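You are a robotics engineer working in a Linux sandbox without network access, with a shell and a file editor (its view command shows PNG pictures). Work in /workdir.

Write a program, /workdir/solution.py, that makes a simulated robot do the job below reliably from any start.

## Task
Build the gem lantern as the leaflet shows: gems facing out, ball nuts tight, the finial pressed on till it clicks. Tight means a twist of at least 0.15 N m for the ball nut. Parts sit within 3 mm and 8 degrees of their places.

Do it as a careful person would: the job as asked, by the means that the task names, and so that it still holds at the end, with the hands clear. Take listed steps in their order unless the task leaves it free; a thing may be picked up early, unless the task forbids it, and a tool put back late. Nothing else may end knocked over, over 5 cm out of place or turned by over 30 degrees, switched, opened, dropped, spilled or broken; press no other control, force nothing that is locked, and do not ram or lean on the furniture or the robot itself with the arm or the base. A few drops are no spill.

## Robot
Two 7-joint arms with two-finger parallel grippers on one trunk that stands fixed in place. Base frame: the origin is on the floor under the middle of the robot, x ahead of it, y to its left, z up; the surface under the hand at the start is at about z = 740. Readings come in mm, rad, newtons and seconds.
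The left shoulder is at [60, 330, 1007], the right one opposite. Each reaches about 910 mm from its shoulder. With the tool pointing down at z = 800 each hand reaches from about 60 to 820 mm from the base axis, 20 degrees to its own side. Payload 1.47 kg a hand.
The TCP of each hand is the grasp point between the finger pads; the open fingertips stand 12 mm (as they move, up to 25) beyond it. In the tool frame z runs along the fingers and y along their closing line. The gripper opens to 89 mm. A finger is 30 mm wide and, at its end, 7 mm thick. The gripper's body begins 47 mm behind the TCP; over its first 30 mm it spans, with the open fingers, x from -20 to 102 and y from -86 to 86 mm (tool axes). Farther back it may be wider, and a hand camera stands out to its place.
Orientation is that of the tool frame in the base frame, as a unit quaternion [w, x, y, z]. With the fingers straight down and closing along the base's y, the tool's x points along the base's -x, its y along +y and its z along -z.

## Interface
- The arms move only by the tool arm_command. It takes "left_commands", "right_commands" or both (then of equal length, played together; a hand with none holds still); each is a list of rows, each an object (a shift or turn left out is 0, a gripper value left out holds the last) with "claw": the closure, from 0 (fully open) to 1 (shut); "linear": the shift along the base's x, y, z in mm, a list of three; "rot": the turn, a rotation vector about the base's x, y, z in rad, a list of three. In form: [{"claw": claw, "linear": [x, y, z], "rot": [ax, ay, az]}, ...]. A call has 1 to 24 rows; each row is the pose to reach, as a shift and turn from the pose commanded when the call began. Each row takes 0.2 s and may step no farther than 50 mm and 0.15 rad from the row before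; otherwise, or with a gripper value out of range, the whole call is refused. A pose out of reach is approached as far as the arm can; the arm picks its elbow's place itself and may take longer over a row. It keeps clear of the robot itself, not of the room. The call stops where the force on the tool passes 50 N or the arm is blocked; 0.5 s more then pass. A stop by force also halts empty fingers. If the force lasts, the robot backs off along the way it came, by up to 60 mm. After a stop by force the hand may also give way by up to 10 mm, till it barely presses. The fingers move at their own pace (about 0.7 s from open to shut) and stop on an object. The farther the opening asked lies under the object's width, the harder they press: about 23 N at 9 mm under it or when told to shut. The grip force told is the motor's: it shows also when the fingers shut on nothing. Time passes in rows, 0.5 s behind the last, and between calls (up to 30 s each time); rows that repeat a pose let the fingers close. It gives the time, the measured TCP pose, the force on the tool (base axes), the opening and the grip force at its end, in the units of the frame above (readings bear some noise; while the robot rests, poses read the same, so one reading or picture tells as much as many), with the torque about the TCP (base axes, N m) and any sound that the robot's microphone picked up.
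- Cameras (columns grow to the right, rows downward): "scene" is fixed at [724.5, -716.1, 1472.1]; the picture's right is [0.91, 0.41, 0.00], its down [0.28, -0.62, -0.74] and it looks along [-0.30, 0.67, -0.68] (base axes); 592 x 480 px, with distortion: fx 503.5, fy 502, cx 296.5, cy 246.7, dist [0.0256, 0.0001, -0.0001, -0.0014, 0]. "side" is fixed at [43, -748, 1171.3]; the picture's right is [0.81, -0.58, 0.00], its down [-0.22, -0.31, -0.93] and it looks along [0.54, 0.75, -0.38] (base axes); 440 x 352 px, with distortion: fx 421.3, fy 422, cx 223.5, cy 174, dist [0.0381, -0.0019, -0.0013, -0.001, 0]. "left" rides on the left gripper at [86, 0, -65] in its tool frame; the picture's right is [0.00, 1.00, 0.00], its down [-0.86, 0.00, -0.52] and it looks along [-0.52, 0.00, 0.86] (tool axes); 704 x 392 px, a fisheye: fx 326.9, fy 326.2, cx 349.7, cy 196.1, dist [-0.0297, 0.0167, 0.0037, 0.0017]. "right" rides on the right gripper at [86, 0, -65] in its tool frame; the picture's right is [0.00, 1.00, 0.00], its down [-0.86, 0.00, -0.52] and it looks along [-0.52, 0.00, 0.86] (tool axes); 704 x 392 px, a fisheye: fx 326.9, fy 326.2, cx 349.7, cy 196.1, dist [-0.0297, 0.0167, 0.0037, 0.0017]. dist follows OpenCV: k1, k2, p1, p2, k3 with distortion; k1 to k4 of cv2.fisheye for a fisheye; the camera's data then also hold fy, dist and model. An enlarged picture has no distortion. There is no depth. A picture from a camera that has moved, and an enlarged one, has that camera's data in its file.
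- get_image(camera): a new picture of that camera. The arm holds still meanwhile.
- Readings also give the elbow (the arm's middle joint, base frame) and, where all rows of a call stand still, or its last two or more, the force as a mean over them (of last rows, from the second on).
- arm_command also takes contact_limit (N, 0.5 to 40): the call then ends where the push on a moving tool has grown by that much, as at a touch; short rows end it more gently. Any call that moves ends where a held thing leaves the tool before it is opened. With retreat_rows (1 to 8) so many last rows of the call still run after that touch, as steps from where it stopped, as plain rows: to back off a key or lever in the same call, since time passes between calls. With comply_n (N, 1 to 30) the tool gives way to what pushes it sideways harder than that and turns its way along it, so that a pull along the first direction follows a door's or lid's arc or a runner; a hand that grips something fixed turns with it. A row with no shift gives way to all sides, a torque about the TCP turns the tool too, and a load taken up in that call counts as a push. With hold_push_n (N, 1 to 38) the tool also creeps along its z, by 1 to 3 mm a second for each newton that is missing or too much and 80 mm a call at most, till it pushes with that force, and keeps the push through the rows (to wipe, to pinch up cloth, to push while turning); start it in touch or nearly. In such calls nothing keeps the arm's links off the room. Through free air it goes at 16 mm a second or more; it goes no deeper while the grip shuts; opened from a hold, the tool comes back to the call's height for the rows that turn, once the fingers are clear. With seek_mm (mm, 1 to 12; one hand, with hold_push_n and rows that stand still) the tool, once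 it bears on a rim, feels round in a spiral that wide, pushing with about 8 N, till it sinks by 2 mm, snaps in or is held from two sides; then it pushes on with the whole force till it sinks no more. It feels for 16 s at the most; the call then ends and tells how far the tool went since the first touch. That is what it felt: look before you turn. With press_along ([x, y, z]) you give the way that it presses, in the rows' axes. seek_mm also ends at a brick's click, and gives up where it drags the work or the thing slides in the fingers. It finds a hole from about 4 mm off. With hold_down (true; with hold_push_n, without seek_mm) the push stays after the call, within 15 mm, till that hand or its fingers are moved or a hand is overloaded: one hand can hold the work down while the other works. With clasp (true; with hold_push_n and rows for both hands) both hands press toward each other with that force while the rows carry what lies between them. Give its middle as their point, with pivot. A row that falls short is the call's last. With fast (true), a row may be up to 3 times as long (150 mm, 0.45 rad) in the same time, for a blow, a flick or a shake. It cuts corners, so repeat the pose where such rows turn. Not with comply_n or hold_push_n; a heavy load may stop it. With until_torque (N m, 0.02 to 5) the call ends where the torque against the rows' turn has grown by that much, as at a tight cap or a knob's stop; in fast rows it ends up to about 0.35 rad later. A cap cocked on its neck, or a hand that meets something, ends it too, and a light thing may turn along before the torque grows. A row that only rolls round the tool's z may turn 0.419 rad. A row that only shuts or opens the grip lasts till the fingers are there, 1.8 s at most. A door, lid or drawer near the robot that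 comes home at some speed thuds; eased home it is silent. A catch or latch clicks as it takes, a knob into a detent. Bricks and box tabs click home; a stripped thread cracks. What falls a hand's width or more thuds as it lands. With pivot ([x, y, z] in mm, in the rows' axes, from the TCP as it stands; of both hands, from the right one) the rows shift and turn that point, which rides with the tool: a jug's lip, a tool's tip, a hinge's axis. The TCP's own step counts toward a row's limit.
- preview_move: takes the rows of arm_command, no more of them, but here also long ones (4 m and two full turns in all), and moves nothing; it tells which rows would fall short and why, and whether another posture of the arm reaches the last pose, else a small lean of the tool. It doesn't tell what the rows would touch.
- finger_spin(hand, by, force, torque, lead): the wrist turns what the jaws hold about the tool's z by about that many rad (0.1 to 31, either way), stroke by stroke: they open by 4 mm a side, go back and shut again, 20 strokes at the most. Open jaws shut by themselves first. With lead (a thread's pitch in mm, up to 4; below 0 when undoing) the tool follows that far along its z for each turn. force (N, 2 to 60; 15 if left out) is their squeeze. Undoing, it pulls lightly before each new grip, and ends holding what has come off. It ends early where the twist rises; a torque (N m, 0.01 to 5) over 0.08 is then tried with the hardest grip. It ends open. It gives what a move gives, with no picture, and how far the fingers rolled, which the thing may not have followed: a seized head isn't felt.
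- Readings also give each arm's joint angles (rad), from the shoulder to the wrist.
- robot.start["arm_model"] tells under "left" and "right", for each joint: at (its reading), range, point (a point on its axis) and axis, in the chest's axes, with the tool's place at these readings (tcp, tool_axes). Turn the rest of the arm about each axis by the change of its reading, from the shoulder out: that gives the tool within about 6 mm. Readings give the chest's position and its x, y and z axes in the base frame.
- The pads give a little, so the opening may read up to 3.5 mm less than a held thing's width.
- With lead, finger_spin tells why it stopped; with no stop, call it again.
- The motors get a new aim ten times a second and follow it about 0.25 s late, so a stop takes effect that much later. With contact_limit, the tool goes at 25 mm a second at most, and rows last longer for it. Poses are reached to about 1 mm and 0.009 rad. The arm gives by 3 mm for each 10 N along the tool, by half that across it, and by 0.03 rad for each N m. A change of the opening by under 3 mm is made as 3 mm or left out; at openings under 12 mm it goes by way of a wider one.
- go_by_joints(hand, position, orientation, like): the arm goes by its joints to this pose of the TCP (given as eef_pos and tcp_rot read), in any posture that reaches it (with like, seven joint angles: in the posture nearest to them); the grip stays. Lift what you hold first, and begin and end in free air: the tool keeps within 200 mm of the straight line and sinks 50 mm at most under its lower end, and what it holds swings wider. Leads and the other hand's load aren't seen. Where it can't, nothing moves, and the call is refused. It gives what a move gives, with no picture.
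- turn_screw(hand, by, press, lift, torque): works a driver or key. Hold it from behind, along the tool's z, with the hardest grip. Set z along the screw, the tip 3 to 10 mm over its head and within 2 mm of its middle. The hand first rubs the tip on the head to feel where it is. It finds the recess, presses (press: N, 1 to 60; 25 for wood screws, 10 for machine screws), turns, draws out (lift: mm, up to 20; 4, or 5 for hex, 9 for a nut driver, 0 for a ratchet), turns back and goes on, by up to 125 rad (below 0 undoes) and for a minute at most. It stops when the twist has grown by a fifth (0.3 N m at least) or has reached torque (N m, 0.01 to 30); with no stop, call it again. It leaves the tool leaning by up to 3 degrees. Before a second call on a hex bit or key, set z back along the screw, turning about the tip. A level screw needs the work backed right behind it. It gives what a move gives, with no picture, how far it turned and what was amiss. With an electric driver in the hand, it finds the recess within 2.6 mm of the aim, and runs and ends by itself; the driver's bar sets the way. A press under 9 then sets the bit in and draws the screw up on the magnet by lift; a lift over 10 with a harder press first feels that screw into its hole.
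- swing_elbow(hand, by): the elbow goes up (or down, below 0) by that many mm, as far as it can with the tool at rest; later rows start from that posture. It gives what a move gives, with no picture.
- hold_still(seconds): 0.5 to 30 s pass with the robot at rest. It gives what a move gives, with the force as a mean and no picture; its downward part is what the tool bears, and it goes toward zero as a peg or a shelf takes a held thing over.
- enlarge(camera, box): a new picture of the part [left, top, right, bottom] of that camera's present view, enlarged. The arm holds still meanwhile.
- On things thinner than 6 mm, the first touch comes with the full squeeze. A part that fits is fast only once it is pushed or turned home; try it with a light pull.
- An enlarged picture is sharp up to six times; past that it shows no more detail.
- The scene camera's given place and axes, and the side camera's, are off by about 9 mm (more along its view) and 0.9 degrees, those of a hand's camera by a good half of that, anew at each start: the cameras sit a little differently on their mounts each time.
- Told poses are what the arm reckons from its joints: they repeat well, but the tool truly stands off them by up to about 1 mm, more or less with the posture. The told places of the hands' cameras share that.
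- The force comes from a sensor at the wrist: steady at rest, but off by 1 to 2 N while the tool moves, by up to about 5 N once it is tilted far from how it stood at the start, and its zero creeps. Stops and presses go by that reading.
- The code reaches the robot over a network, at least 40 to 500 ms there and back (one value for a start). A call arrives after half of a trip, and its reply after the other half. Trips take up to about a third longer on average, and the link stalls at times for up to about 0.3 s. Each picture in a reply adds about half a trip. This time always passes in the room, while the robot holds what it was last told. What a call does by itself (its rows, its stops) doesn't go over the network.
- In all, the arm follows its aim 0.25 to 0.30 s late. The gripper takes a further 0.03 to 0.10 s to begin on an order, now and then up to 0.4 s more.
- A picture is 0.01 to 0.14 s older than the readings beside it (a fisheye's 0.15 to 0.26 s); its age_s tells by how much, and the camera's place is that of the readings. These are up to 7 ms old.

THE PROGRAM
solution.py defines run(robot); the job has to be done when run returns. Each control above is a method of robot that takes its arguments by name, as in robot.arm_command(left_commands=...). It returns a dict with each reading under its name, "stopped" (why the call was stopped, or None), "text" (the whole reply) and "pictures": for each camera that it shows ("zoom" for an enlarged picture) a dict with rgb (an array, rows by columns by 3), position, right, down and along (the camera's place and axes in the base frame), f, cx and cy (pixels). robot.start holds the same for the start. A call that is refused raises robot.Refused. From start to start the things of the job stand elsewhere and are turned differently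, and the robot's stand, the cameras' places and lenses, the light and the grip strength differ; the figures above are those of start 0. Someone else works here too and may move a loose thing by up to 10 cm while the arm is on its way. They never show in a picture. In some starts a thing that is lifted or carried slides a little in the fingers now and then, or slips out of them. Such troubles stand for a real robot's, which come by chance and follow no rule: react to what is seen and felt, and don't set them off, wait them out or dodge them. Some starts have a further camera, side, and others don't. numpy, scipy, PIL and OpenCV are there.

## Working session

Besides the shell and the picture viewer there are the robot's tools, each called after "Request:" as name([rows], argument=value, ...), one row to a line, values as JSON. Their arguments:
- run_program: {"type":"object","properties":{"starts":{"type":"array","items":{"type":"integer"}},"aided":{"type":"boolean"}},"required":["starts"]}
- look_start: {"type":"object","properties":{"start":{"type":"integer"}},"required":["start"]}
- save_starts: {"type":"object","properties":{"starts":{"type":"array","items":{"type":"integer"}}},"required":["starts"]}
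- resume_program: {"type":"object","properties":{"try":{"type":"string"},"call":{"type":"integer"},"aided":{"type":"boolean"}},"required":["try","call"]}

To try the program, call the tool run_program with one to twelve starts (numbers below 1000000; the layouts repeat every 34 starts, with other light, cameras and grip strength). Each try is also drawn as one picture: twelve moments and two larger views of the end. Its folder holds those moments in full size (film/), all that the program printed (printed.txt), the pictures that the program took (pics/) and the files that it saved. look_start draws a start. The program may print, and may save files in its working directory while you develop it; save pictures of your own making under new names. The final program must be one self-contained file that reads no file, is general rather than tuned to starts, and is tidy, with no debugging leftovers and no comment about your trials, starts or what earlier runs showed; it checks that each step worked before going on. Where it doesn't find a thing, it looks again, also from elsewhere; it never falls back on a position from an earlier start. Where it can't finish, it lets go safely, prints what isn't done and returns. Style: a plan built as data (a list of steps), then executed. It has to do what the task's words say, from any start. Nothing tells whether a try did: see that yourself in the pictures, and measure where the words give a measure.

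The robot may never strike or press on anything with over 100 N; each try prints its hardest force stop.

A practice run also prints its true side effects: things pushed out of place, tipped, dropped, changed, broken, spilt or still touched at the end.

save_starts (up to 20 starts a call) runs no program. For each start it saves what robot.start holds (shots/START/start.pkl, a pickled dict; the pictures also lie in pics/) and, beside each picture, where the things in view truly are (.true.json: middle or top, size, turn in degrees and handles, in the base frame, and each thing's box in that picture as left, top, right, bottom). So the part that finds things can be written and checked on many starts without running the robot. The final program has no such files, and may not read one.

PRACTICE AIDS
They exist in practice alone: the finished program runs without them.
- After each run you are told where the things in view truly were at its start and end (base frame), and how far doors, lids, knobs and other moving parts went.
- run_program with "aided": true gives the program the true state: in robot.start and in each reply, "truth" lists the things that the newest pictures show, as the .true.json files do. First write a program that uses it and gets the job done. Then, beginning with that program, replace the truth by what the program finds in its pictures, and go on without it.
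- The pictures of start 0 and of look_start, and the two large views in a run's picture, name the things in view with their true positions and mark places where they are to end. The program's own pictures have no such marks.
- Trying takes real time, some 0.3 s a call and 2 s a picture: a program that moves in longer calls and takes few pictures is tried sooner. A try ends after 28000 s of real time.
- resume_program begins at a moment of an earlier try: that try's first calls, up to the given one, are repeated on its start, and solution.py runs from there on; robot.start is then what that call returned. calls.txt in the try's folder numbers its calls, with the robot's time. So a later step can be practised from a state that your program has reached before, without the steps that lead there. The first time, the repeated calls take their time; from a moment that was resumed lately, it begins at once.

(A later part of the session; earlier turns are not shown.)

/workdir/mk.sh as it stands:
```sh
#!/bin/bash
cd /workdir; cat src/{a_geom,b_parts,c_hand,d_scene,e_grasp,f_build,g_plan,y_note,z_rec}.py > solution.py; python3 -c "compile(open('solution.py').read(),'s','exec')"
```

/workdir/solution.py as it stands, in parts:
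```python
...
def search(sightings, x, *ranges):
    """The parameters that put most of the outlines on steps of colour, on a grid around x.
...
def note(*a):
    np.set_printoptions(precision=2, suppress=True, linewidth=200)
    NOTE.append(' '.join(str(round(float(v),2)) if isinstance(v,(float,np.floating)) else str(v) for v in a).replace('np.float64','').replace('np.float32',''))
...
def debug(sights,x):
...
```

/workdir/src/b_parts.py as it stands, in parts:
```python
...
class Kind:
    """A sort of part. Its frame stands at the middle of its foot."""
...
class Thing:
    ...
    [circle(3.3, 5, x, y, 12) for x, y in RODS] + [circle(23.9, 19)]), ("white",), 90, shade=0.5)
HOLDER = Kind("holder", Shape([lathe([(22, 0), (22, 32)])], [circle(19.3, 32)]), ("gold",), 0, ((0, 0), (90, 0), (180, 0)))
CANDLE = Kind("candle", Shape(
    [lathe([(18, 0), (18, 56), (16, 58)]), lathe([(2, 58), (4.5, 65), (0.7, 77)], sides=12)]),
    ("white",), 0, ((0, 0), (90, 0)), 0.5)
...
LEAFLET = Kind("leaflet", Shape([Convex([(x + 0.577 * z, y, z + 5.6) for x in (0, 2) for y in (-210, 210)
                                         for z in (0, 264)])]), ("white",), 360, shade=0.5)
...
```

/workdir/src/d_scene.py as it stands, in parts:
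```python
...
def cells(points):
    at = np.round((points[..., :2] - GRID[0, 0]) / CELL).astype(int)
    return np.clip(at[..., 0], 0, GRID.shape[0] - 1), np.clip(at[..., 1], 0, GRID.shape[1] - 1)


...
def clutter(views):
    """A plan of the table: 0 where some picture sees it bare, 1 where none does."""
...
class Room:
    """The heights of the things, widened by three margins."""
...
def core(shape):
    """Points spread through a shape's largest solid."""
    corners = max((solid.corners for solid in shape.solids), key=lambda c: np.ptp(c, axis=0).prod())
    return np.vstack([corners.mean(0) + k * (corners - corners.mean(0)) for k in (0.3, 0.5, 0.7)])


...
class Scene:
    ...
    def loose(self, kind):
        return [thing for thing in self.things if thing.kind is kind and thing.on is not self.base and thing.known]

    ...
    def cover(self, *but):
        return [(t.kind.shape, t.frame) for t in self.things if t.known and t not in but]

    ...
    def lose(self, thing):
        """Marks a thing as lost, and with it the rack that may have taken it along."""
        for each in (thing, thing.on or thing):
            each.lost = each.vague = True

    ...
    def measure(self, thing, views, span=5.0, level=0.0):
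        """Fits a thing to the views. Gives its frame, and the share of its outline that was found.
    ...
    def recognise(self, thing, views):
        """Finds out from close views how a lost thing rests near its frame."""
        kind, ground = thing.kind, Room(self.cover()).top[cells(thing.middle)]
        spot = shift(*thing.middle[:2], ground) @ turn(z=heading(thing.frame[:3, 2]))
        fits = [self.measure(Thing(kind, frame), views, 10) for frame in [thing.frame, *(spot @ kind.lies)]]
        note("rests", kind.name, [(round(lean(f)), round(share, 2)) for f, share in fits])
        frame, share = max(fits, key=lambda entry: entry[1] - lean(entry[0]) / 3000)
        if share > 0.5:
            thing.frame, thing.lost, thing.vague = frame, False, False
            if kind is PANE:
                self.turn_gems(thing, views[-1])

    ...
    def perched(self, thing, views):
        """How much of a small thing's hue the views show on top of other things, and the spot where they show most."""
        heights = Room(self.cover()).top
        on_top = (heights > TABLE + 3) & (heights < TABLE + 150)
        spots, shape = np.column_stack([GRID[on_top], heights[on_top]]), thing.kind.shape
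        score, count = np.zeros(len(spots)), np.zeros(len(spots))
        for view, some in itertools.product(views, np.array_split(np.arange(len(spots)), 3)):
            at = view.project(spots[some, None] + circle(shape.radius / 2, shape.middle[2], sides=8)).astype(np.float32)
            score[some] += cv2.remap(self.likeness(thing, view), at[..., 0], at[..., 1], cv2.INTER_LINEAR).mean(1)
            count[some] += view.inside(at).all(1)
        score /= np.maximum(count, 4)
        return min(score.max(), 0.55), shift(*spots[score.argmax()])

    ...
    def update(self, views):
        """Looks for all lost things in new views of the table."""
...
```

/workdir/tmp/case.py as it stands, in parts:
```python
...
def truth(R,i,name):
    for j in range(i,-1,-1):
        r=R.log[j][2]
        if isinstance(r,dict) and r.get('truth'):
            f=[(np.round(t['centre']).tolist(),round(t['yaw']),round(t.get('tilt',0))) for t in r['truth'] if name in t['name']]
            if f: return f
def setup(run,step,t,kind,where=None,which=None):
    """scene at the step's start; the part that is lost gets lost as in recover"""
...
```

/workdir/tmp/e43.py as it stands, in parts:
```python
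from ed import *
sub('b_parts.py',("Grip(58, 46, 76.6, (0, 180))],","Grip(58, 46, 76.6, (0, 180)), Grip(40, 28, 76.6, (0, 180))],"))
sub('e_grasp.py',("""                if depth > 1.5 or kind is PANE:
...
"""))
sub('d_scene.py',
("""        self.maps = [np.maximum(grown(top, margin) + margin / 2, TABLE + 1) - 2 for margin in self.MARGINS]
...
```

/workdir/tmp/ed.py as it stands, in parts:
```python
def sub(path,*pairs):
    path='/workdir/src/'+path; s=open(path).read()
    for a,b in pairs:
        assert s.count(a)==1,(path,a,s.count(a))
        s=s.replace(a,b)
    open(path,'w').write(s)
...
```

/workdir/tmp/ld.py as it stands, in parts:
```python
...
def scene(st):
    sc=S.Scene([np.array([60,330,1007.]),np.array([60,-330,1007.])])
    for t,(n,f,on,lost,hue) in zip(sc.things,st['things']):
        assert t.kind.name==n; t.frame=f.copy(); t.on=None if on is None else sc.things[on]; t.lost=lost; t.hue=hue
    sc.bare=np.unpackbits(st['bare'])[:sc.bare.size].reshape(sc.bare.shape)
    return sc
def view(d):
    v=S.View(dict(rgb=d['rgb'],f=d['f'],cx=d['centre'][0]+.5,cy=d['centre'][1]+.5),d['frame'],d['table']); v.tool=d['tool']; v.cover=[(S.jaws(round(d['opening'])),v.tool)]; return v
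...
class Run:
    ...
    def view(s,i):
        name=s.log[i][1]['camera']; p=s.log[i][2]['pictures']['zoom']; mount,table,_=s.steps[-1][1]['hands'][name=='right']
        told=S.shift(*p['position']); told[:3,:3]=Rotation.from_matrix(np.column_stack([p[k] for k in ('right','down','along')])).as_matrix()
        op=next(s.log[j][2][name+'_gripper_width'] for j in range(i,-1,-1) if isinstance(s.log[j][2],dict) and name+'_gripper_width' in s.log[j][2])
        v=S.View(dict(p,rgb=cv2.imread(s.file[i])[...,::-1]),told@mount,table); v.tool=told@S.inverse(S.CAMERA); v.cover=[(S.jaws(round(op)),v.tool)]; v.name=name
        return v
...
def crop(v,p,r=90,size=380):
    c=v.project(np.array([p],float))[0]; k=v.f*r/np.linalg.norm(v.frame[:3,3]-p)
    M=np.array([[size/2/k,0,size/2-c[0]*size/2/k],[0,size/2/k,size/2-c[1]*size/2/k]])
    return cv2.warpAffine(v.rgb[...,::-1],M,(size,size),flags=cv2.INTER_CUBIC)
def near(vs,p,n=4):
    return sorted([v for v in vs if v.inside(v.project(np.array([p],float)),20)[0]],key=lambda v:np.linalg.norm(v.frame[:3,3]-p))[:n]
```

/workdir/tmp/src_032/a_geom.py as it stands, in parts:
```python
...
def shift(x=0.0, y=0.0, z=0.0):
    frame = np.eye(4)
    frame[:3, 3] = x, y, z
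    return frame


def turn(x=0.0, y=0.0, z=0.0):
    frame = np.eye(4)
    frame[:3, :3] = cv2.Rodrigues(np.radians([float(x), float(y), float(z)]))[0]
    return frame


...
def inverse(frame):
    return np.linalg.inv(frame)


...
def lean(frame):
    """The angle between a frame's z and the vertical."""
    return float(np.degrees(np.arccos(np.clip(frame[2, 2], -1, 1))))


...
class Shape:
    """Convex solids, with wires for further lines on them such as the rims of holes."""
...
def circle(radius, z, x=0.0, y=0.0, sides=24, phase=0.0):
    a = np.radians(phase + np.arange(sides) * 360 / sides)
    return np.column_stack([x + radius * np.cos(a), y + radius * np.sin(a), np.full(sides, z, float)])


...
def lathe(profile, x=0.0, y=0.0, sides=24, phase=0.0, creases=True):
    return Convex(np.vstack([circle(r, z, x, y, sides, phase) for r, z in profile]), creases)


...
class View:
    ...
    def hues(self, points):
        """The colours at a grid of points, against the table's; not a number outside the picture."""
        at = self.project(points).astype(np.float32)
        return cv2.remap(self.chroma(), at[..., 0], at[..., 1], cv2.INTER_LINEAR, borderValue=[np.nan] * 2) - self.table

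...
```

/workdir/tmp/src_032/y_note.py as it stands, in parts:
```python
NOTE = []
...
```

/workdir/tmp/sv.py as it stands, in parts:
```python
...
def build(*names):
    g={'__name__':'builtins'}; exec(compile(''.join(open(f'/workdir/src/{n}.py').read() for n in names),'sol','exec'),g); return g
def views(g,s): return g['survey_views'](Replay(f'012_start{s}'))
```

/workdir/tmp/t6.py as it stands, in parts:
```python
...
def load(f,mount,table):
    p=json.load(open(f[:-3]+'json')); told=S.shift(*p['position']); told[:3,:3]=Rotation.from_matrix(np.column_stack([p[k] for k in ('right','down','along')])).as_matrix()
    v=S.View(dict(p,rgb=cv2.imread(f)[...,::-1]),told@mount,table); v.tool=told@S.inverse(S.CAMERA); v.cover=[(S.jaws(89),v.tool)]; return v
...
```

```bash
cd /workdir; cat calls.py | head -30; python3 - <<'E'
import pickle
L=pickle.load(open('runs/034_start253/rec.pkl','rb'))
for i,(n,kw,r) in enumerate(L):
    if isinstance(r,dict) and 640<r.get('t',0)<668:
        print(i,n,{k:(len(v) if isinstance(v,list) else v) for k,v in kw.items()},r['t'],r['right_eef_pos'],r['right_ft_force'],r.get('stopped'),r['right_gripper_width'])
        for t in r.get('truth',[]):
            if 'candle' in t['name']: print('   ',t['name'],t['centre'],t['tilt'])
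E
```

```text
import pickle,sys,glob,numpy as np
from scipy.spatial.transform import Rotation as R
L=pickle.load(open(glob.glob(f'/workdir/runs/{sys.argv[1]}')[0]+'/rec.pkl','rb')); a=int(sys.argv[2]); b=int(sys.argv[3]) if len(sys.argv)>3 else len(L)
for i in range(len(L))[a:b]:
    n,k,r=L[i]
    if isinstance(r,str): print(i,n,'REFUSED',r); continue
    if n=='enlarge': print(i,'look',k['camera']); continue
    if n=='hold_still': continue
    h=k.get('hand') or ('left' if 'left_commands' in k else 'right'); rows=k.get(h+'_commands',[{}])
    M=R.from_quat(np.roll(r[h+'_tcp_rot'],-1)).as_matrix()
    print(i,r['t'],h[0],n[:6] if n!='arm_command' else len(rows),{q:v for q,v in k.items() if 'commands' not in q and q!='hand'} or '',np.round(rows[-1].get('linear',[rows[-1].get('claw',0)]),1).tolist(),r[h+'_eef_pos'],'yaw %d tilt %d'%(np.degrees(np.arctan2(-M[0,1],M[1,1])),np.degrees(np.arccos(min(1,-M[2,2])))),'F',r[h+'_ft_force'],'w',r[h+'_gripper_width'],(r['stopped'] or '')[:110])
338 arm_command {'right_commands': 1} 641.9 [577.2, -132.0, 822.6] [-0.3, -0.3, 0.0] None 52.4
    votive candle [562.0, -112.0, 758.0] 90
339 arm_command {'right_commands': 9} 644.9 [515.1, -189.4, 853.2] [-0.3, -0.1, 0.3] None 52.4
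    votive candle [562.0, -112.0, 758.0] 90
340 hold_still {'seconds': 0.5} 646.0 [515.2, -189.2, 853.2] [-0.3, 0.2, 0.4] None 52.4
    votive candle [562.0, -112.0, 758.0] 90
342 arm_command {'right_commands': 5} 648.2 [581.4, -137.0, 827.1] [-0.1, -0.4, 0.3] None 52.4
    votive candle [562.0, -112.0, 758.0] 90
343 hold_still {'seconds': 0.5} 649.4 [581.6, -137.1, 827.3] [-0.2, -0.4, 0.2] None 52.4
    votive candle [562.0, -112.0, 758.0] 90
345 arm_command {'right_commands': 1} 651.5 [582.5, -137.5, 812.7] [-0.2, 0.1, 0.2] None 52.4
    votive candle [562.0, -112.0, 758.0] 90
346 arm_command {'right_commands': 9, 'contact_limit': 5} 654.0 [582.0, -137.5, 776.5] [-0.3, -0.1, 0.1] None 52.4
    votive candle [562.0, -112.0, 758.0] 90
347 hold_still {'seconds': 0.5} 655.1 [582.0, -137.5, 776.8] [-0.2, 0.0, 0.2] None 52.4
    votive candle [562.0, -112.0, 758.0] 90
349 arm_command {'right_commands': 1} 657.0 [581.2, -137.1, 775.1] [-0.4, 0.1, 0.2] None 52.4
    votive candle [562.0, -112.0, 758.0] 90
350 arm_command {'right_commands': 1} 658.3 [581.2, -137.0, 775.0] [-0.2, -0.1, 0.0] None 36.0
    votive candle [562.0, -112.0, 758.0] 90
351 arm_command {'right_commands': 22} 663.9 [556.3, 64.4, 815.8] [0.3, 0.3, -0.3] None 36.0
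    votive candle [572.0, 60.0, 784.0] 180
352 arm_command {'right_commands': 21, 'contact_limit': 3} 665.9 [556.8, 64.5, 809.8] [0.0, 0.5, 0.6] stopped in row 7 (right hand): the force on the tool changed by as much as was asked; the commanded pose now lies on the row's line, as far along as the tool got 36.0
    votive candle [573.0, 60.0, 778.0] 180
```

View /workdir/runs/034_start253/d018.jpg

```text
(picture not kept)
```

```bash
cd /workdir; cat tmp/case.py tmp/cases.py | head -90; python3 - <<'E'
import pickle
for run,lo,hi in (('034_start253',120,290),):
    L=pickle.load(open(f'runs/{run}/rec.pkl','rb')); last=None
    for i,(n,kw,r) in enumerate(L):
        if isinstance(r,dict) and lo<r.get('t',0)<hi:
            for t in r.get('truth',[]):
                if 'holder' in t['name'] and (t['centre'],t['tilt'])!=last: last=(t['centre'],t['tilt']); print(i,r['t'],t['name'],last)
E
grep -n '^holder\|TROUBLE\|DROP' runs/034_start256/notes.txt | cut -c1-330 | head -20;  grep -n '^holder' runs/034_start253/notes.txt | cut -c1-600 | head -2
```

```text
from cases import *
def truth(R,i,name):
    for j in range(i,-1,-1):
        r=R.log[j][2]
        if isinstance(r,dict) and r.get('truth'):
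            f=[(np.round(t['centre']).tolist(),round(t['yaw']),round(t.get('tilt',0))) for t in r['truth'] if name in t['name']]
            if f: return f
def setup(run,step,t,kind,where=None,which=None):
    """scene at the step's start; the part that is lost gets lost as in recover"""
    R=Run(run); c,st=R.step(step); sc=scene(st)
    for th,v in zip(sc.things,st['vague']): th.vague=v
    idx=survey_after(R,t); vs=[R.view(i) for i in idx]
    start=R.log[0][2]
    class Rob: pass
    Rob.start={**start,'pictures':{c:dict(p,rgb=np.zeros(p['rgb'],np.uint8)) for c,p in start['pictures'].items()}}
    b=S.Builder(Rob()); S._restore(b,st); sc=b.scene
    th=min([x for x in sc.things if x.kind is kind and x.on is not sc.base],key=lambda x:np.linalg.norm(x.middle[:2]-which))
    if where is not None and np.linalg.norm(np.array(where)-th.middle[:2])>60: sc.carry(th,S.shift(*(np.array(where)-th.middle[:2]))@th.frame,None)
    sc.lose(th); S.NOTE.clear()
    return R,b,th,vs,idx
CASES={243:('032_start243',11,569.2,S.PANE,(516,252),(523,270)),
       262:('032_start262',10,726.6,S.PANE,(539,39),(534,183)),
       251:('032_start251',3,143.4,S.HOLDER,(574,-73),(581,-82)),
       267:('032_start267',3,196.7,S.HOLDER,(537,-40),(826,-180)),
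       254:('032_start254',11,898,S.PANE,(514,142),(564,311)),
       247:('032_start247',18,1599.1,S.NUT,(499,38),(754,-45)),
       244:('033_start244',6,624.4,S.PANE,(667,282),(675,289)),
       241:('033_start241',8,1055.7,S.PANE,None,(657,243)),
       268:('033_start268',9,1522.4,S.PANE,(749,330),(751,332)),
       2411:('033_start241',8,1377,S.PANE,None,(657,243)),
       252:('033_start252',9,876.8,S.PANE,(589,337),(593,339)),
       258:('032_start258',13,1299.8,S.TOP,(627,128),(458,-14))}
if __name__=='__main__':
    R,b,th,vs,idx=setup(*CASES[int(sys.argv[1])])
    print(truth(R,idx[-1],th.kind.name))
    b.scene.update(vs)
    pass
    print(th.lost,th.middle,S.lean(th.frame))
    import time
    t0=time.time(); seat=[s for s in S.SEATS if s.kind is th.kind and s.hue==th.hue and not b.scene.occupant(s)][0]; S.NOTE.clear()
    for x in b.scene.loose(th.kind):
        if x is not th and x.hue==th.hue: x.hue='pink'
    for h in b.hands: h.grasp=None
    if th.known:
        g=S.next_transfer(b.hands,seat,b.scene)
        try: S.best_drag(b.hands,th,b.scene)
        except S.Trouble as e: print(e)
    print('\n'.join(S.NOTE[:1]+S.NOTE[1:][-5:]),time.time()-t0)
from ld import *
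# survey views that follow call i in a run
def survey_after(R,t):
    """the 12 survey looks after robot time t"""
    out=[]
    for i in R.looks:
        tt=next(R.log[j][2]['t'] for j in range(i,-1,-1) if isinstance(R.log[j][2],dict) and 't' in R.log[j][2])
        if tt>t: out.append(i)
    return out[:12]
if __name__=='__main__':
    rows=[]
    for run,t,p in (('032_start243',569,(490,268,770)),('032_start262',726,(474,123,770)),('032_start254',898,(522,219,750)),('032_start258',1299,(614,113,870))):
        R=Run(run); vs=[R.view(i) for i in survey_after(R,t)]
        rows.append(np.hstack(([crop(v,p,110,300) for v in near(vs,np.array(p,float),4)]+[np.zeros((300,300,3),np.uint8)]*4)[:4]))
    cv2.imwrite('/workdir/tmp/m.jpg',np.vstack(rows))
60 120.8 votive holder ([520.0, 166.0, 756.0], 0)
73 148.6 votive holder ([527.0, 114.0, 756.0], 0)
8:holder [((0.78), (0.97), [644.0, 84.0], 0)]
22:DROP holder 12 [479.3 118.7 869.2]
23:TROUBLE 153.3 the holder slipped out of the fingers
24:holder [((0.4), (0.33), [791.0, -381.0], 90), ((0.23), (0.33), [318.0, -64.0], 90), ((0.21), (0.33), [318.0, -35.0], 90), ((0.21), (0.33), [318.0, -35.0], 90), ((0.27), (0.33), [318.0, 129.0], 90), ((0.55), (0.32), [720.0, -382.0], 90), ((0.31), (0.32), [807.0, -379.0], 90), ((0.46), (0.32), [603.0, -382.0], 90), ((0.21), (0.
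26:TROUBLE 228.7 no holder can be taken to its place
29:holder [((0.46), 0.6, [473.0, 115.0], 0), ((0.5), 0.55, [480.0, 117.0], 0), ((0.3), 0.55, [471.0, 120.0], 90), ((0.32), 0.55, [469.0, 106.0], 90), ((0.35), 0.55, [480.0, 101.0], 90), ((0.29), 0.55, [496.0, 108.0], 90), ((0.31), 0.55, [502.0, 114.0], 90), ((0.35), 0.55, [498.0, 128.0], 90), ((0.38), 0.55, [481.0, 133.0], 90), 
55:DROP candle 2 [ 385.5 -168.6  911.3]
56:TROUBLE 461.5 the candle slipped out of the fingers
220:TROUBLE 1994.2 the nut is no longer where it was
253:DROP nut 2 [731.7 110.8 912. ]
254:TROUBLE 2417.6 the nut slipped out of the fingers
287:DROP dome 1 [ 458.6 -224.7  891.5]
288:TROUBLE 2823.0 the dome slipped out of the fingers
309:DROP finial 3 [ 556.7 -273.6  955.9]
310:TROUBLE 3036.3 the finial slipped out of the fingers
8:holder [((0.62), (0.92), [521.0, 166.0], 0)]
26:holder [((0.36), (0.36), [366.0, -165.0], 90), ((0.16), (0.41), [815.0, 40.0], 0), ((0.29), (0.41), [799.0, 32.0], 90), ((0.18), (0.41), [808.0, 29.0], 90), ((0.3), (0.41), [820.0, 24.0], 90), ((0.16), (0.41), [832.0, 31.0], 90), ((0.25), (0.41), [831.0, 37.0], 90), ((0.17), (0.41), [838.0, 43.0], 90), ((0.3), (0.41), [816.0, 50.0], 90), ((0.21), (0.41), [809.0, 41.0], 90), ((0.22), (0.41), [819.0, 39.0], 180)]
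```

```bash
cd /workdir/tmp; cat ld.py; cat > t1.py <<'E'
from case import *
rows=[]
for args,p in ((('034_start253',3,149.7,S.HOLDER,None,(521,166)),(527,114,756)),(('034_start256',3,153.3,S.HOLDER,(479,118),(644,84)),(478,117,770))):
    R,b,th,vs,idx=setup(*args)
    print(idx,truth(R,idx[-1],'holder'),[v.frame[:3,3].round().tolist() for v in vs])
    plan=S.clutter(vs); i,j=S.cells(np.array(p,float))
    im=cv2.resize((plan[i-60:i+60,j-60:j+60]*255).astype(np.uint8),(300,300),interpolation=cv2.INTER_NEAREST)
    rows.append(np.hstack([np.dstack([im]*3)]+[crop(v,p,80,300) for v in near(vs,np.array(p,float),4)]))
    print([np.round(v.hues(np.array([[[p[0],p[1],748.]]]))[0,0],2).tolist() for v in vs])
cv2.imwrite('m.jpg',np.vstack(rows))
E
python3 t1.py
```

```text
import sys,pickle,glob,numpy as np
sys.path.insert(0,'/workdir')
import solution as S, dbg
def scene(st):
    sc=S.Scene([np.array([60,330,1007.]),np.array([60,-330,1007.])])
    for t,(n,f,on,lost,hue) in zip(sc.things,st['things']):
        assert t.kind.name==n; t.frame=f.copy(); t.on=None if on is None else sc.things[on]; t.lost=lost; t.hue=hue
    sc.bare=np.unpackbits(st['bare'])[:sc.bare.size].reshape(sc.bare.shape)
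    return sc
def view(d):
    v=S.View(dict(rgb=d['rgb'],f=d['f'],cx=d['centre'][0]+.5,cy=d['centre'][1]+.5),d['frame'],d['table']); v.tool=d['tool']; v.cover=[(S.jaws(round(d['opening'])),v.tool)]; return v
def cap(run): return pickle.load(open(glob.glob(f'/workdir/runs/{run}')[0]+'/cap.pkl','rb'))
from scipy.spatial.transform import Rotation
import cv2
class Run:
    def __init__(s,run):
        s.dir=glob.glob(f'/workdir/runs/{run}')[0]; s.log=pickle.load(open(s.dir+'/rec.pkl','rb')); s.steps=pickle.load(open(s.dir+'/steps.pkl','rb'))
        files=sorted(glob.glob(s.dir+'/pics/*zoom.png'),key=lambda f:int(f.split('/')[-1].split('_')[0]))
        s.looks=[i for i,(n,k,r) in enumerate(s.log) if n=='enlarge' and not isinstance(r,str)]
        s.file=dict(zip(s.looks,files[-len(s.looks):]))
    def step(s,k): return [(c,st) for c,st,i in s.steps if i==k][0]
    def view(s,i):
        name=s.log[i][1]['camera']; p=s.log[i][2]['pictures']['zoom']; mount,table,_=s.steps[-1][1]['hands'][name=='right']
        told=S.shift(*p['position']); told[:3,:3]=Rotation.from_matrix(np.column_stack([p[k] for k in ('right','down','along')])).as_matrix()
        op=next(s.log[j][2][name+'_gripper_width'] for j in range(i,-1,-1) if isinstance(s.log[j][2],dict) and name+'_gripper_width' in s.log[j][2])
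        v=S.View(dict(p,rgb=cv2.imread(s.file[i])[...,::-1]),told@mount,table); v.tool=told@S.inverse(S.CAMERA); v.cover=[(S.jaws(round(op)),v.tool)]; v.name=name
        return v
def drop(path):
    d=pickle.load(open(glob.glob('/workdir/runs/'+path)[0],'rb')); sc=scene(d['state']); vs=[]
    for png,f,c,frame,table,tool in d['views']:
        v=S.View(dict(rgb=cv2.imdecode(png,1),f=f,cx=c[0]+.5,cy=c[1]+.5),frame,table); v.tool=tool; v.cover=[(S.jaws(89),tool)]; vs.append(v)
    return sc,vs,sc.things[d['extra']['thing']],d['extra']
def crop(v,p,r=90,size=380):
    c=v.project(np.array([p],float))[0]; k=v.f*r/np.linalg.norm(v.frame[:3,3]-p)
    M=np.array([[size/2/k,0,size/2-c[0]*size/2/k],[0,size/2/k,size/2-c[1]*size/2/k]])
    return cv2.warpAffine(v.rgb[...,::-1],M,(size,size),flags=cv2.INTER_CUBIC)
def near(vs,p,n=4):
    return sorted([v for v in vs if v.inside(v.project(np.array([p],float)),20)[0]],key=lambda v:np.linalg.norm(v.frame[:3,3]-p))[:n]
[82, 85, 88, 91, 94, 97, 104, 107, 110, 113, 116, 119] [([527.0, 114.0, 756.0], -25, 0)] [[398.0, 337.0, 1131.0], [560.0, 357.0, 1131.0], [719.0, 317.0, 1131.0], [699.0, 57.0, 1131.0], [550.0, 46.0, 1130.0], [390.0, 46.0, 1131.0], [408.0, -329.0, 1141.0], [568.0, -349.0, 1142.0], [728.0, -308.0, 1142.0], [709.0, -49.0, 1142.0], [559.0, -38.0, 1141.0], [398.0, -39.0, 1142.0]]
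[[0.4300000071525574, -0.7099999785423279], [0.4099999964237213, -0.7099999785423279], [0.41999998688697815, -0.6499999761581421], [0.5099999904632568, -0.8100000023841858], [0.17000000178813934, 0.1599999964237213], [0.17000000178813934, -0.15000000596046448], [nan, nan], [nan, nan], [nan, nan], [0.3499999940395355, -0.5899999737739563], [0.17000000178813934, 0.14000000059604645], [0.17000000178813934, -0.20000000298023224]]
[73, 76, 79, 82, 85, 88, 94, 97, 100, 103, 106, 109] [([479.0, 119.0, 774.0], -167, 0)] [[401.0, 333.0, 1132.0], [561.0, 353.0, 1132.0], [721.0, 312.0, 1132.0], [702.0, 53.0, 1133.0], [551.0, 42.0, 1132.0], [392.0, 43.0, 1132.0], [403.0, -334.0, 1142.0], [563.0, -353.0, 1143.0], [723.0, -312.0, 1144.0], [703.0, -53.0, 1143.0], [554.0, -43.0, 1142.0], [393.0, -43.0, 1143.0]]
[[0.20000000298023224, -0.019999999552965164], [0.38999998569488525, -0.6499999761581421], [0.1599999964237213, -0.009999999776482582], [0.4099999964237213, -0.6600000262260437], [0.17000000178813934, 0.18000000715255737], [0.1599999964237213, 0.18000000715255737], [nan, nan], [nan, nan], [nan, nan], [0.3700000047683716, -0.6299999952316284], [0.17000000178813934, 0.03999999910593033], [0.25999999046325684, -0.10000000149011612]]
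```

View /workdir/tmp/m.jpg

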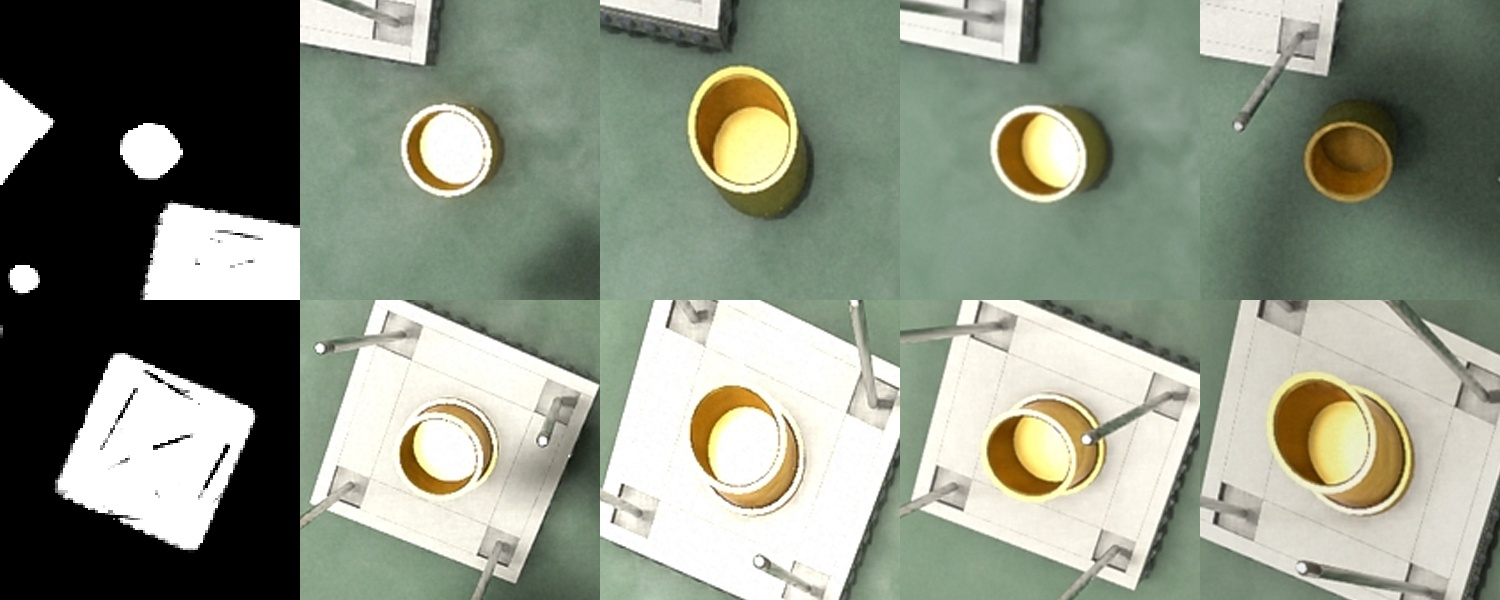

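```bash
cd /workdir/tmp; cat ed.py; rm -rf src_034; cp -r ../src src_034; cat > e.py <<'E'
from ed import *
sub('b_parts','''HOLDER = Kind("holder", Shape([lathe([(22, 0), (22, 32)])], [circle(19.3, 32)]), ("gold",), 0, ((0, 0), (90, 0), (180, 0)))''',
'''HOLDER = Kind("holder", Shape([lathe([(22, 0), (22, 32)])], [circle(19.3, 32)]),
              ("gold", "white"), 0, ((0, 0), (90, 0), (180, 0)))''')
sub('b_parts','lathe([(18, 0), (18, 56), (16, 58)])','lathe([(16, 0), (18, 2), (18, 56), (16, 58)])')
sub('d_scene','''        fits = [self.measure(Thing(kind, frame), views, 10) for frame in [thing.frame, *(spot @ kind.lies)]]''',
'''        frames, body = [thing.frame, *(spot @ kind.lies)], shift(*core(kind.shape).mean(0))
        if kind is CANDLE and not thing.upright:
            frames.append(thing.frame @ body @ turn(y=180) @ inverse(body))
        fits = [self.measure(Thing(kind, frame), views, 10) for frame in frames]''')
sub('d_scene','''        heights = Room(self.cover()).top
        on_top''','''        heights = Room(self.cover(*self.loose(LEAFLET))).top
        on_top''')
E
python3 e.py; cd ..; ./mk.sh; cd tmp; cat > t1.py <<'E'
from case import *
for args in (('034_start253',3,149.7,S.HOLDER,None,(521,166)),('034_start256',3,153.3,S.HOLDER,(479,118),(644,84))):
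    R,b,th,vs,idx=setup(*args)
    b.scene.update(vs); print(truth(R,idx[-1],'holder'),th.lost,th.middle,S.lean(th.frame)); print(S.NOTE[0][:500])
R,b,th,vs,idx=setup('034_start253',4,529.2,S.CANDLE,(617,0),(592,-242))
b.scene.update(vs); print(truth(R,idx[-1],'candle'),th.lost,th.middle,S.lean(th.frame))
nxt=[i for i in R.looks if i>idx[-1]][:2]
b.scene.lose(th); b.scene.recognise(th,[R.view(i) for i in nxt]); print(S.NOTE[-1],th.middle)
E
python3 t1.py
```

```text
def sub(path,*pairs):
    path='/workdir/src/'+path; s=open(path).read()
    for a,b in pairs:
        assert s.count(a)==1,(path,a,s.count(a))
        s=s.replace(a,b)
    open(path,'w').write(s)
def fn(path,start,end,new):
    """replace from start marker up to (not including) end marker"""
    path='/workdir/src/'+path; s=open(path).read()
    assert s.count(start)==1,(start,s.count(start))
    i=s.index(start); j=s.index(end,i+len(start)) if end else len(s)
    open(path,'w').write(s[:i]+new+s[j:])
[([527.0, 114.0, 756.0], -25, 0)] True [521.29 165.78 756.  ] 0.0
holder [((0.36), (0.36), [366.0, -165.0], 90), ((0.16), (0.41), [815.0, 40.0], 0), ((0.29), (0.41), [799.0, 32.0], 90), ((0.18), (0.41), [808.0, 29.0], 90), ((0.3), (0.41), [820.0, 24.0], 90), ((0.16), (0.41), [832.0, 31.0], 90), ((0.25), (0.41), [831.0, 37.0], 90), ((0.17), (0.41), [838.0, 43.0], 90), ((0.3), (0.41), [816.0, 50.0], 90), ((0.21), (0.41), [809.0, 41.0], 90), ((0.22), (0.41), [819.0, 39.0], 180)]
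[([479.0, 119.0, 774.0], -167, 0)] True [479. 118. 756.] 0.0
holder [((0.4), (0.33), [791.0, -381.0], 90), ((0.23), (0.33), [318.0, -64.0], 90), ((0.21), (0.33), [318.0, -35.0], 90), ((0.21), (0.33), [318.0, -35.0], 90), ((0.27), (0.33), [318.0, 129.0], 90), ((0.55), (0.32), [720.0, -382.0], 90), ((0.31), (0.32), [807.0, -379.0], 90), ((0.46), (0.32), [603.0, -382.0], 90), ((0.21), (0.32), [321.0, 533.0], 90), ((0.17), (0.32), [318.0, 273.0], 90), ((0.17), (0.32), [318.0, 273.0], 90), ((0.18), (0.32), [318.0, 274.0], 90), ((0.29), (0.32), [322.0, 485.0], 
[([562.0, -112.0, 758.0], -141, 90)] False [ 573.99 -128.31  758.  ] 90.0
rests candle [(90, (0.69)), (0, (0.18)), (90, (0.69)), (90, (0.2)), (90, (0.13)), (90, (0.12)), (90, (0.43)), (90, (0.14)), (90, (0.18)), (90, (0.19))] [ 574.25 -127.43  758.  ]Traceback (most recent call last):
  File "/workdir/tmp/e.py", line 2, in <module>
    sub('b_parts','''HOLDER = Kind("holder", Shape([lathe([(22, 0), (22, 32)])], [circle(19.3, 32)]), ("gold",), 0, ((0, 0), (90, 0), (180, 0)))''',
    ~~~^^^^^^^^^^^^^^^^^^^^^^^^^^^^^^^^^^^^^^^^^^^^^^^^^^^^^^^^^^^^^^^^^^^^^^^^^^^^^^^^^^^^^^^^^^^^^^^^^^^^^^^^^^^^^^^^^^^^^^^^^^^^^^^^^^^^^^^^^^^^^
    '''HOLDER = Kind("holder", Shape([lathe([(22, 0), (22, 32)])], [circle(19.3, 32)]),
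    ^^^^^^^^^^^^^^^^^^^^^^^^^^^^^^^^^^^^^^^^^^^^^^^^^^^^^^^^^^^^^^^^^^^^^^^^^^^^^^^^^^^
                  ("gold", "white"), 0, ((0, 0), (90, 0), (180, 0)))''')
                  ^^^^^^^^^^^^^^^^^^^^^^^^^^^^^^^^^^^^^^^^^^^^^^^^^^^^^^
  File "/workdir/tmp/ed.py", line 3, in sub
    path='/workdir/src/'+path; s=open(path).read()
                                 ~~~~^^^^^^
FileNotFoundError: [Errno 2] No such file or directory: '/workdir/src/b_parts'
```

```bash
cd /workdir/tmp; cat > e.py <<'E'
from ed import *
sub('b_parts.py',('''HOLDER = Kind("holder", Shape([lathe([(22, 0), (22, 32)])], [circle(19.3, 32)]), ("gold",), 0, ((0, 0), (90, 0), (180, 0)))''',
'''HOLDER = Kind("holder", Shape([lathe([(22, 0), (22, 32)])], [circle(19.3, 32)]),
              ("gold", "white"), 0, ((0, 0), (90, 0), (180, 0)))'''),
('lathe([(18, 0), (18, 56), (16, 58)])','lathe([(16, 0), (18, 2), (18, 56), (16, 58)])'))
sub('d_scene.py',('''        fits = [self.measure(Thing(kind, frame), views, 10) for frame in [thing.frame, *(spot @ kind.lies)]]''',
'''        frames, body = [thing.frame, *(spot @ kind.lies)], shift(*core(kind.shape).mean(0))
        if kind is CANDLE and not thing.upright:
            frames.append(thing.frame @ body @ turn(y=180) @ inverse(body))
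        fits = [self.measure(Thing(kind, frame), views, 10) for frame in frames]'''),
('''        heights = Room(self.cover()).top
        on_top''','''        heights = Room(self.cover(*self.loose(LEAFLET))).top
        on_top'''))
E
python3 e.py; cd ..; ./mk.sh; cd tmp; python3 t1.py
```

```text
[([527.0, 114.0, 756.0], -25, 0)] False [528.29 113.9  756.  ] 180.0
holder [((0.69), (0.93), [528.0, 114.0], 0), ((0.89), (0.93), [528.0, 114.0], 180)]
[([479.0, 119.0, 774.0], -167, 0)] False [475.63 116.76 756.  ] 0.0
holder [((0.48), 0.6, [476.0, 117.0], 0), ((0.26), (0.34), [552.0, 643.0], 90), ((0.4), (0.33), [791.0, -381.0], 90), ((0.34), (0.33), [318.0, -64.0], 90), ((0.33), (0.33), [318.0, -35.0], 90), ((0.34), (0.33), [318.0, -35.0], 90), ((0.27), (0.33), [318.0, 129.0], 90), ((0.55), (0.32), [720.0, -382.0], 90), ((0.22), (0.32), [319.0, 17.0], 90), ((0.31), (0.32), [807.0, -379.0], 90), ((0.46), (0.32), [603.0, -382.0], 90), ((0.21), (0.32), [321.0, 533.0], 90), ((0.24), (0.32), [318.0, 273.0], 90), 
[([562.0, -112.0, 758.0], -141, 90)] False [ 573.85 -128.12  758.  ] 90.0
rests candle [(90, (0.74)), (0, (0.19)), (90, (0.74)), (90, (0.2)), (90, (0.16)), (90, (0.16)), (90, (0.54)), (90, (0.18)), (90, (0.2)), (90, (0.16)), (90, (0.9))] [ 562.02 -112.16  758.  ]
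```

```bash
cd /workdir; cat > mkfinal.py <<'E'
"""src/a..g without note()/debug() statements -> final.py"""
import ast,re
text=''.join(open(f'/workdir/src/{n}.py').read() for n in 'a_geom b_parts c_hand d_scene e_grasp f_build g_plan'.split())
def dev(s):
    if isinstance(s,ast.Expr) and isinstance(s.value,ast.Call) and getattr(s.value.func,'id','') in ('note','debug'): return True
    return isinstance(s,ast.If) and not s.orelse and all(map(dev,s.body))
drop=set()
for s in ast.walk(ast.parse(text)):
    if dev(s): drop|=set(range(s.lineno,s.end_lineno+1))
text=''.join(l for i,l in enumerate(text.splitlines(True),1) if i not in drop)
text=re.sub(r'\n{4,}','\n\n\n',text)
assert not re.search(r'\b(note|debug)\(',text); ast.parse(text)
open('/workdir/final.py','w').write(text); print(len(text.splitlines()),'lines; longest',max(map(len,text.splitlines())))
E
python3 mkfinal.py; python3 -m pyflakes final.py 2>&1 | head; ./mk.sh; tail -3 solution.py
```

```text
1785 lines; longest 128
python3.13: No module named pyflakes
    finally:
        _pickle.dump(r.log,open('rec.pkl','wb')); _pickle.dump(_STEPS,open('steps.pkl','wb'))
        if 'NOTE' in globals(): open('notes.txt','w').write('\n'.join(NOTE)+'\n')
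```

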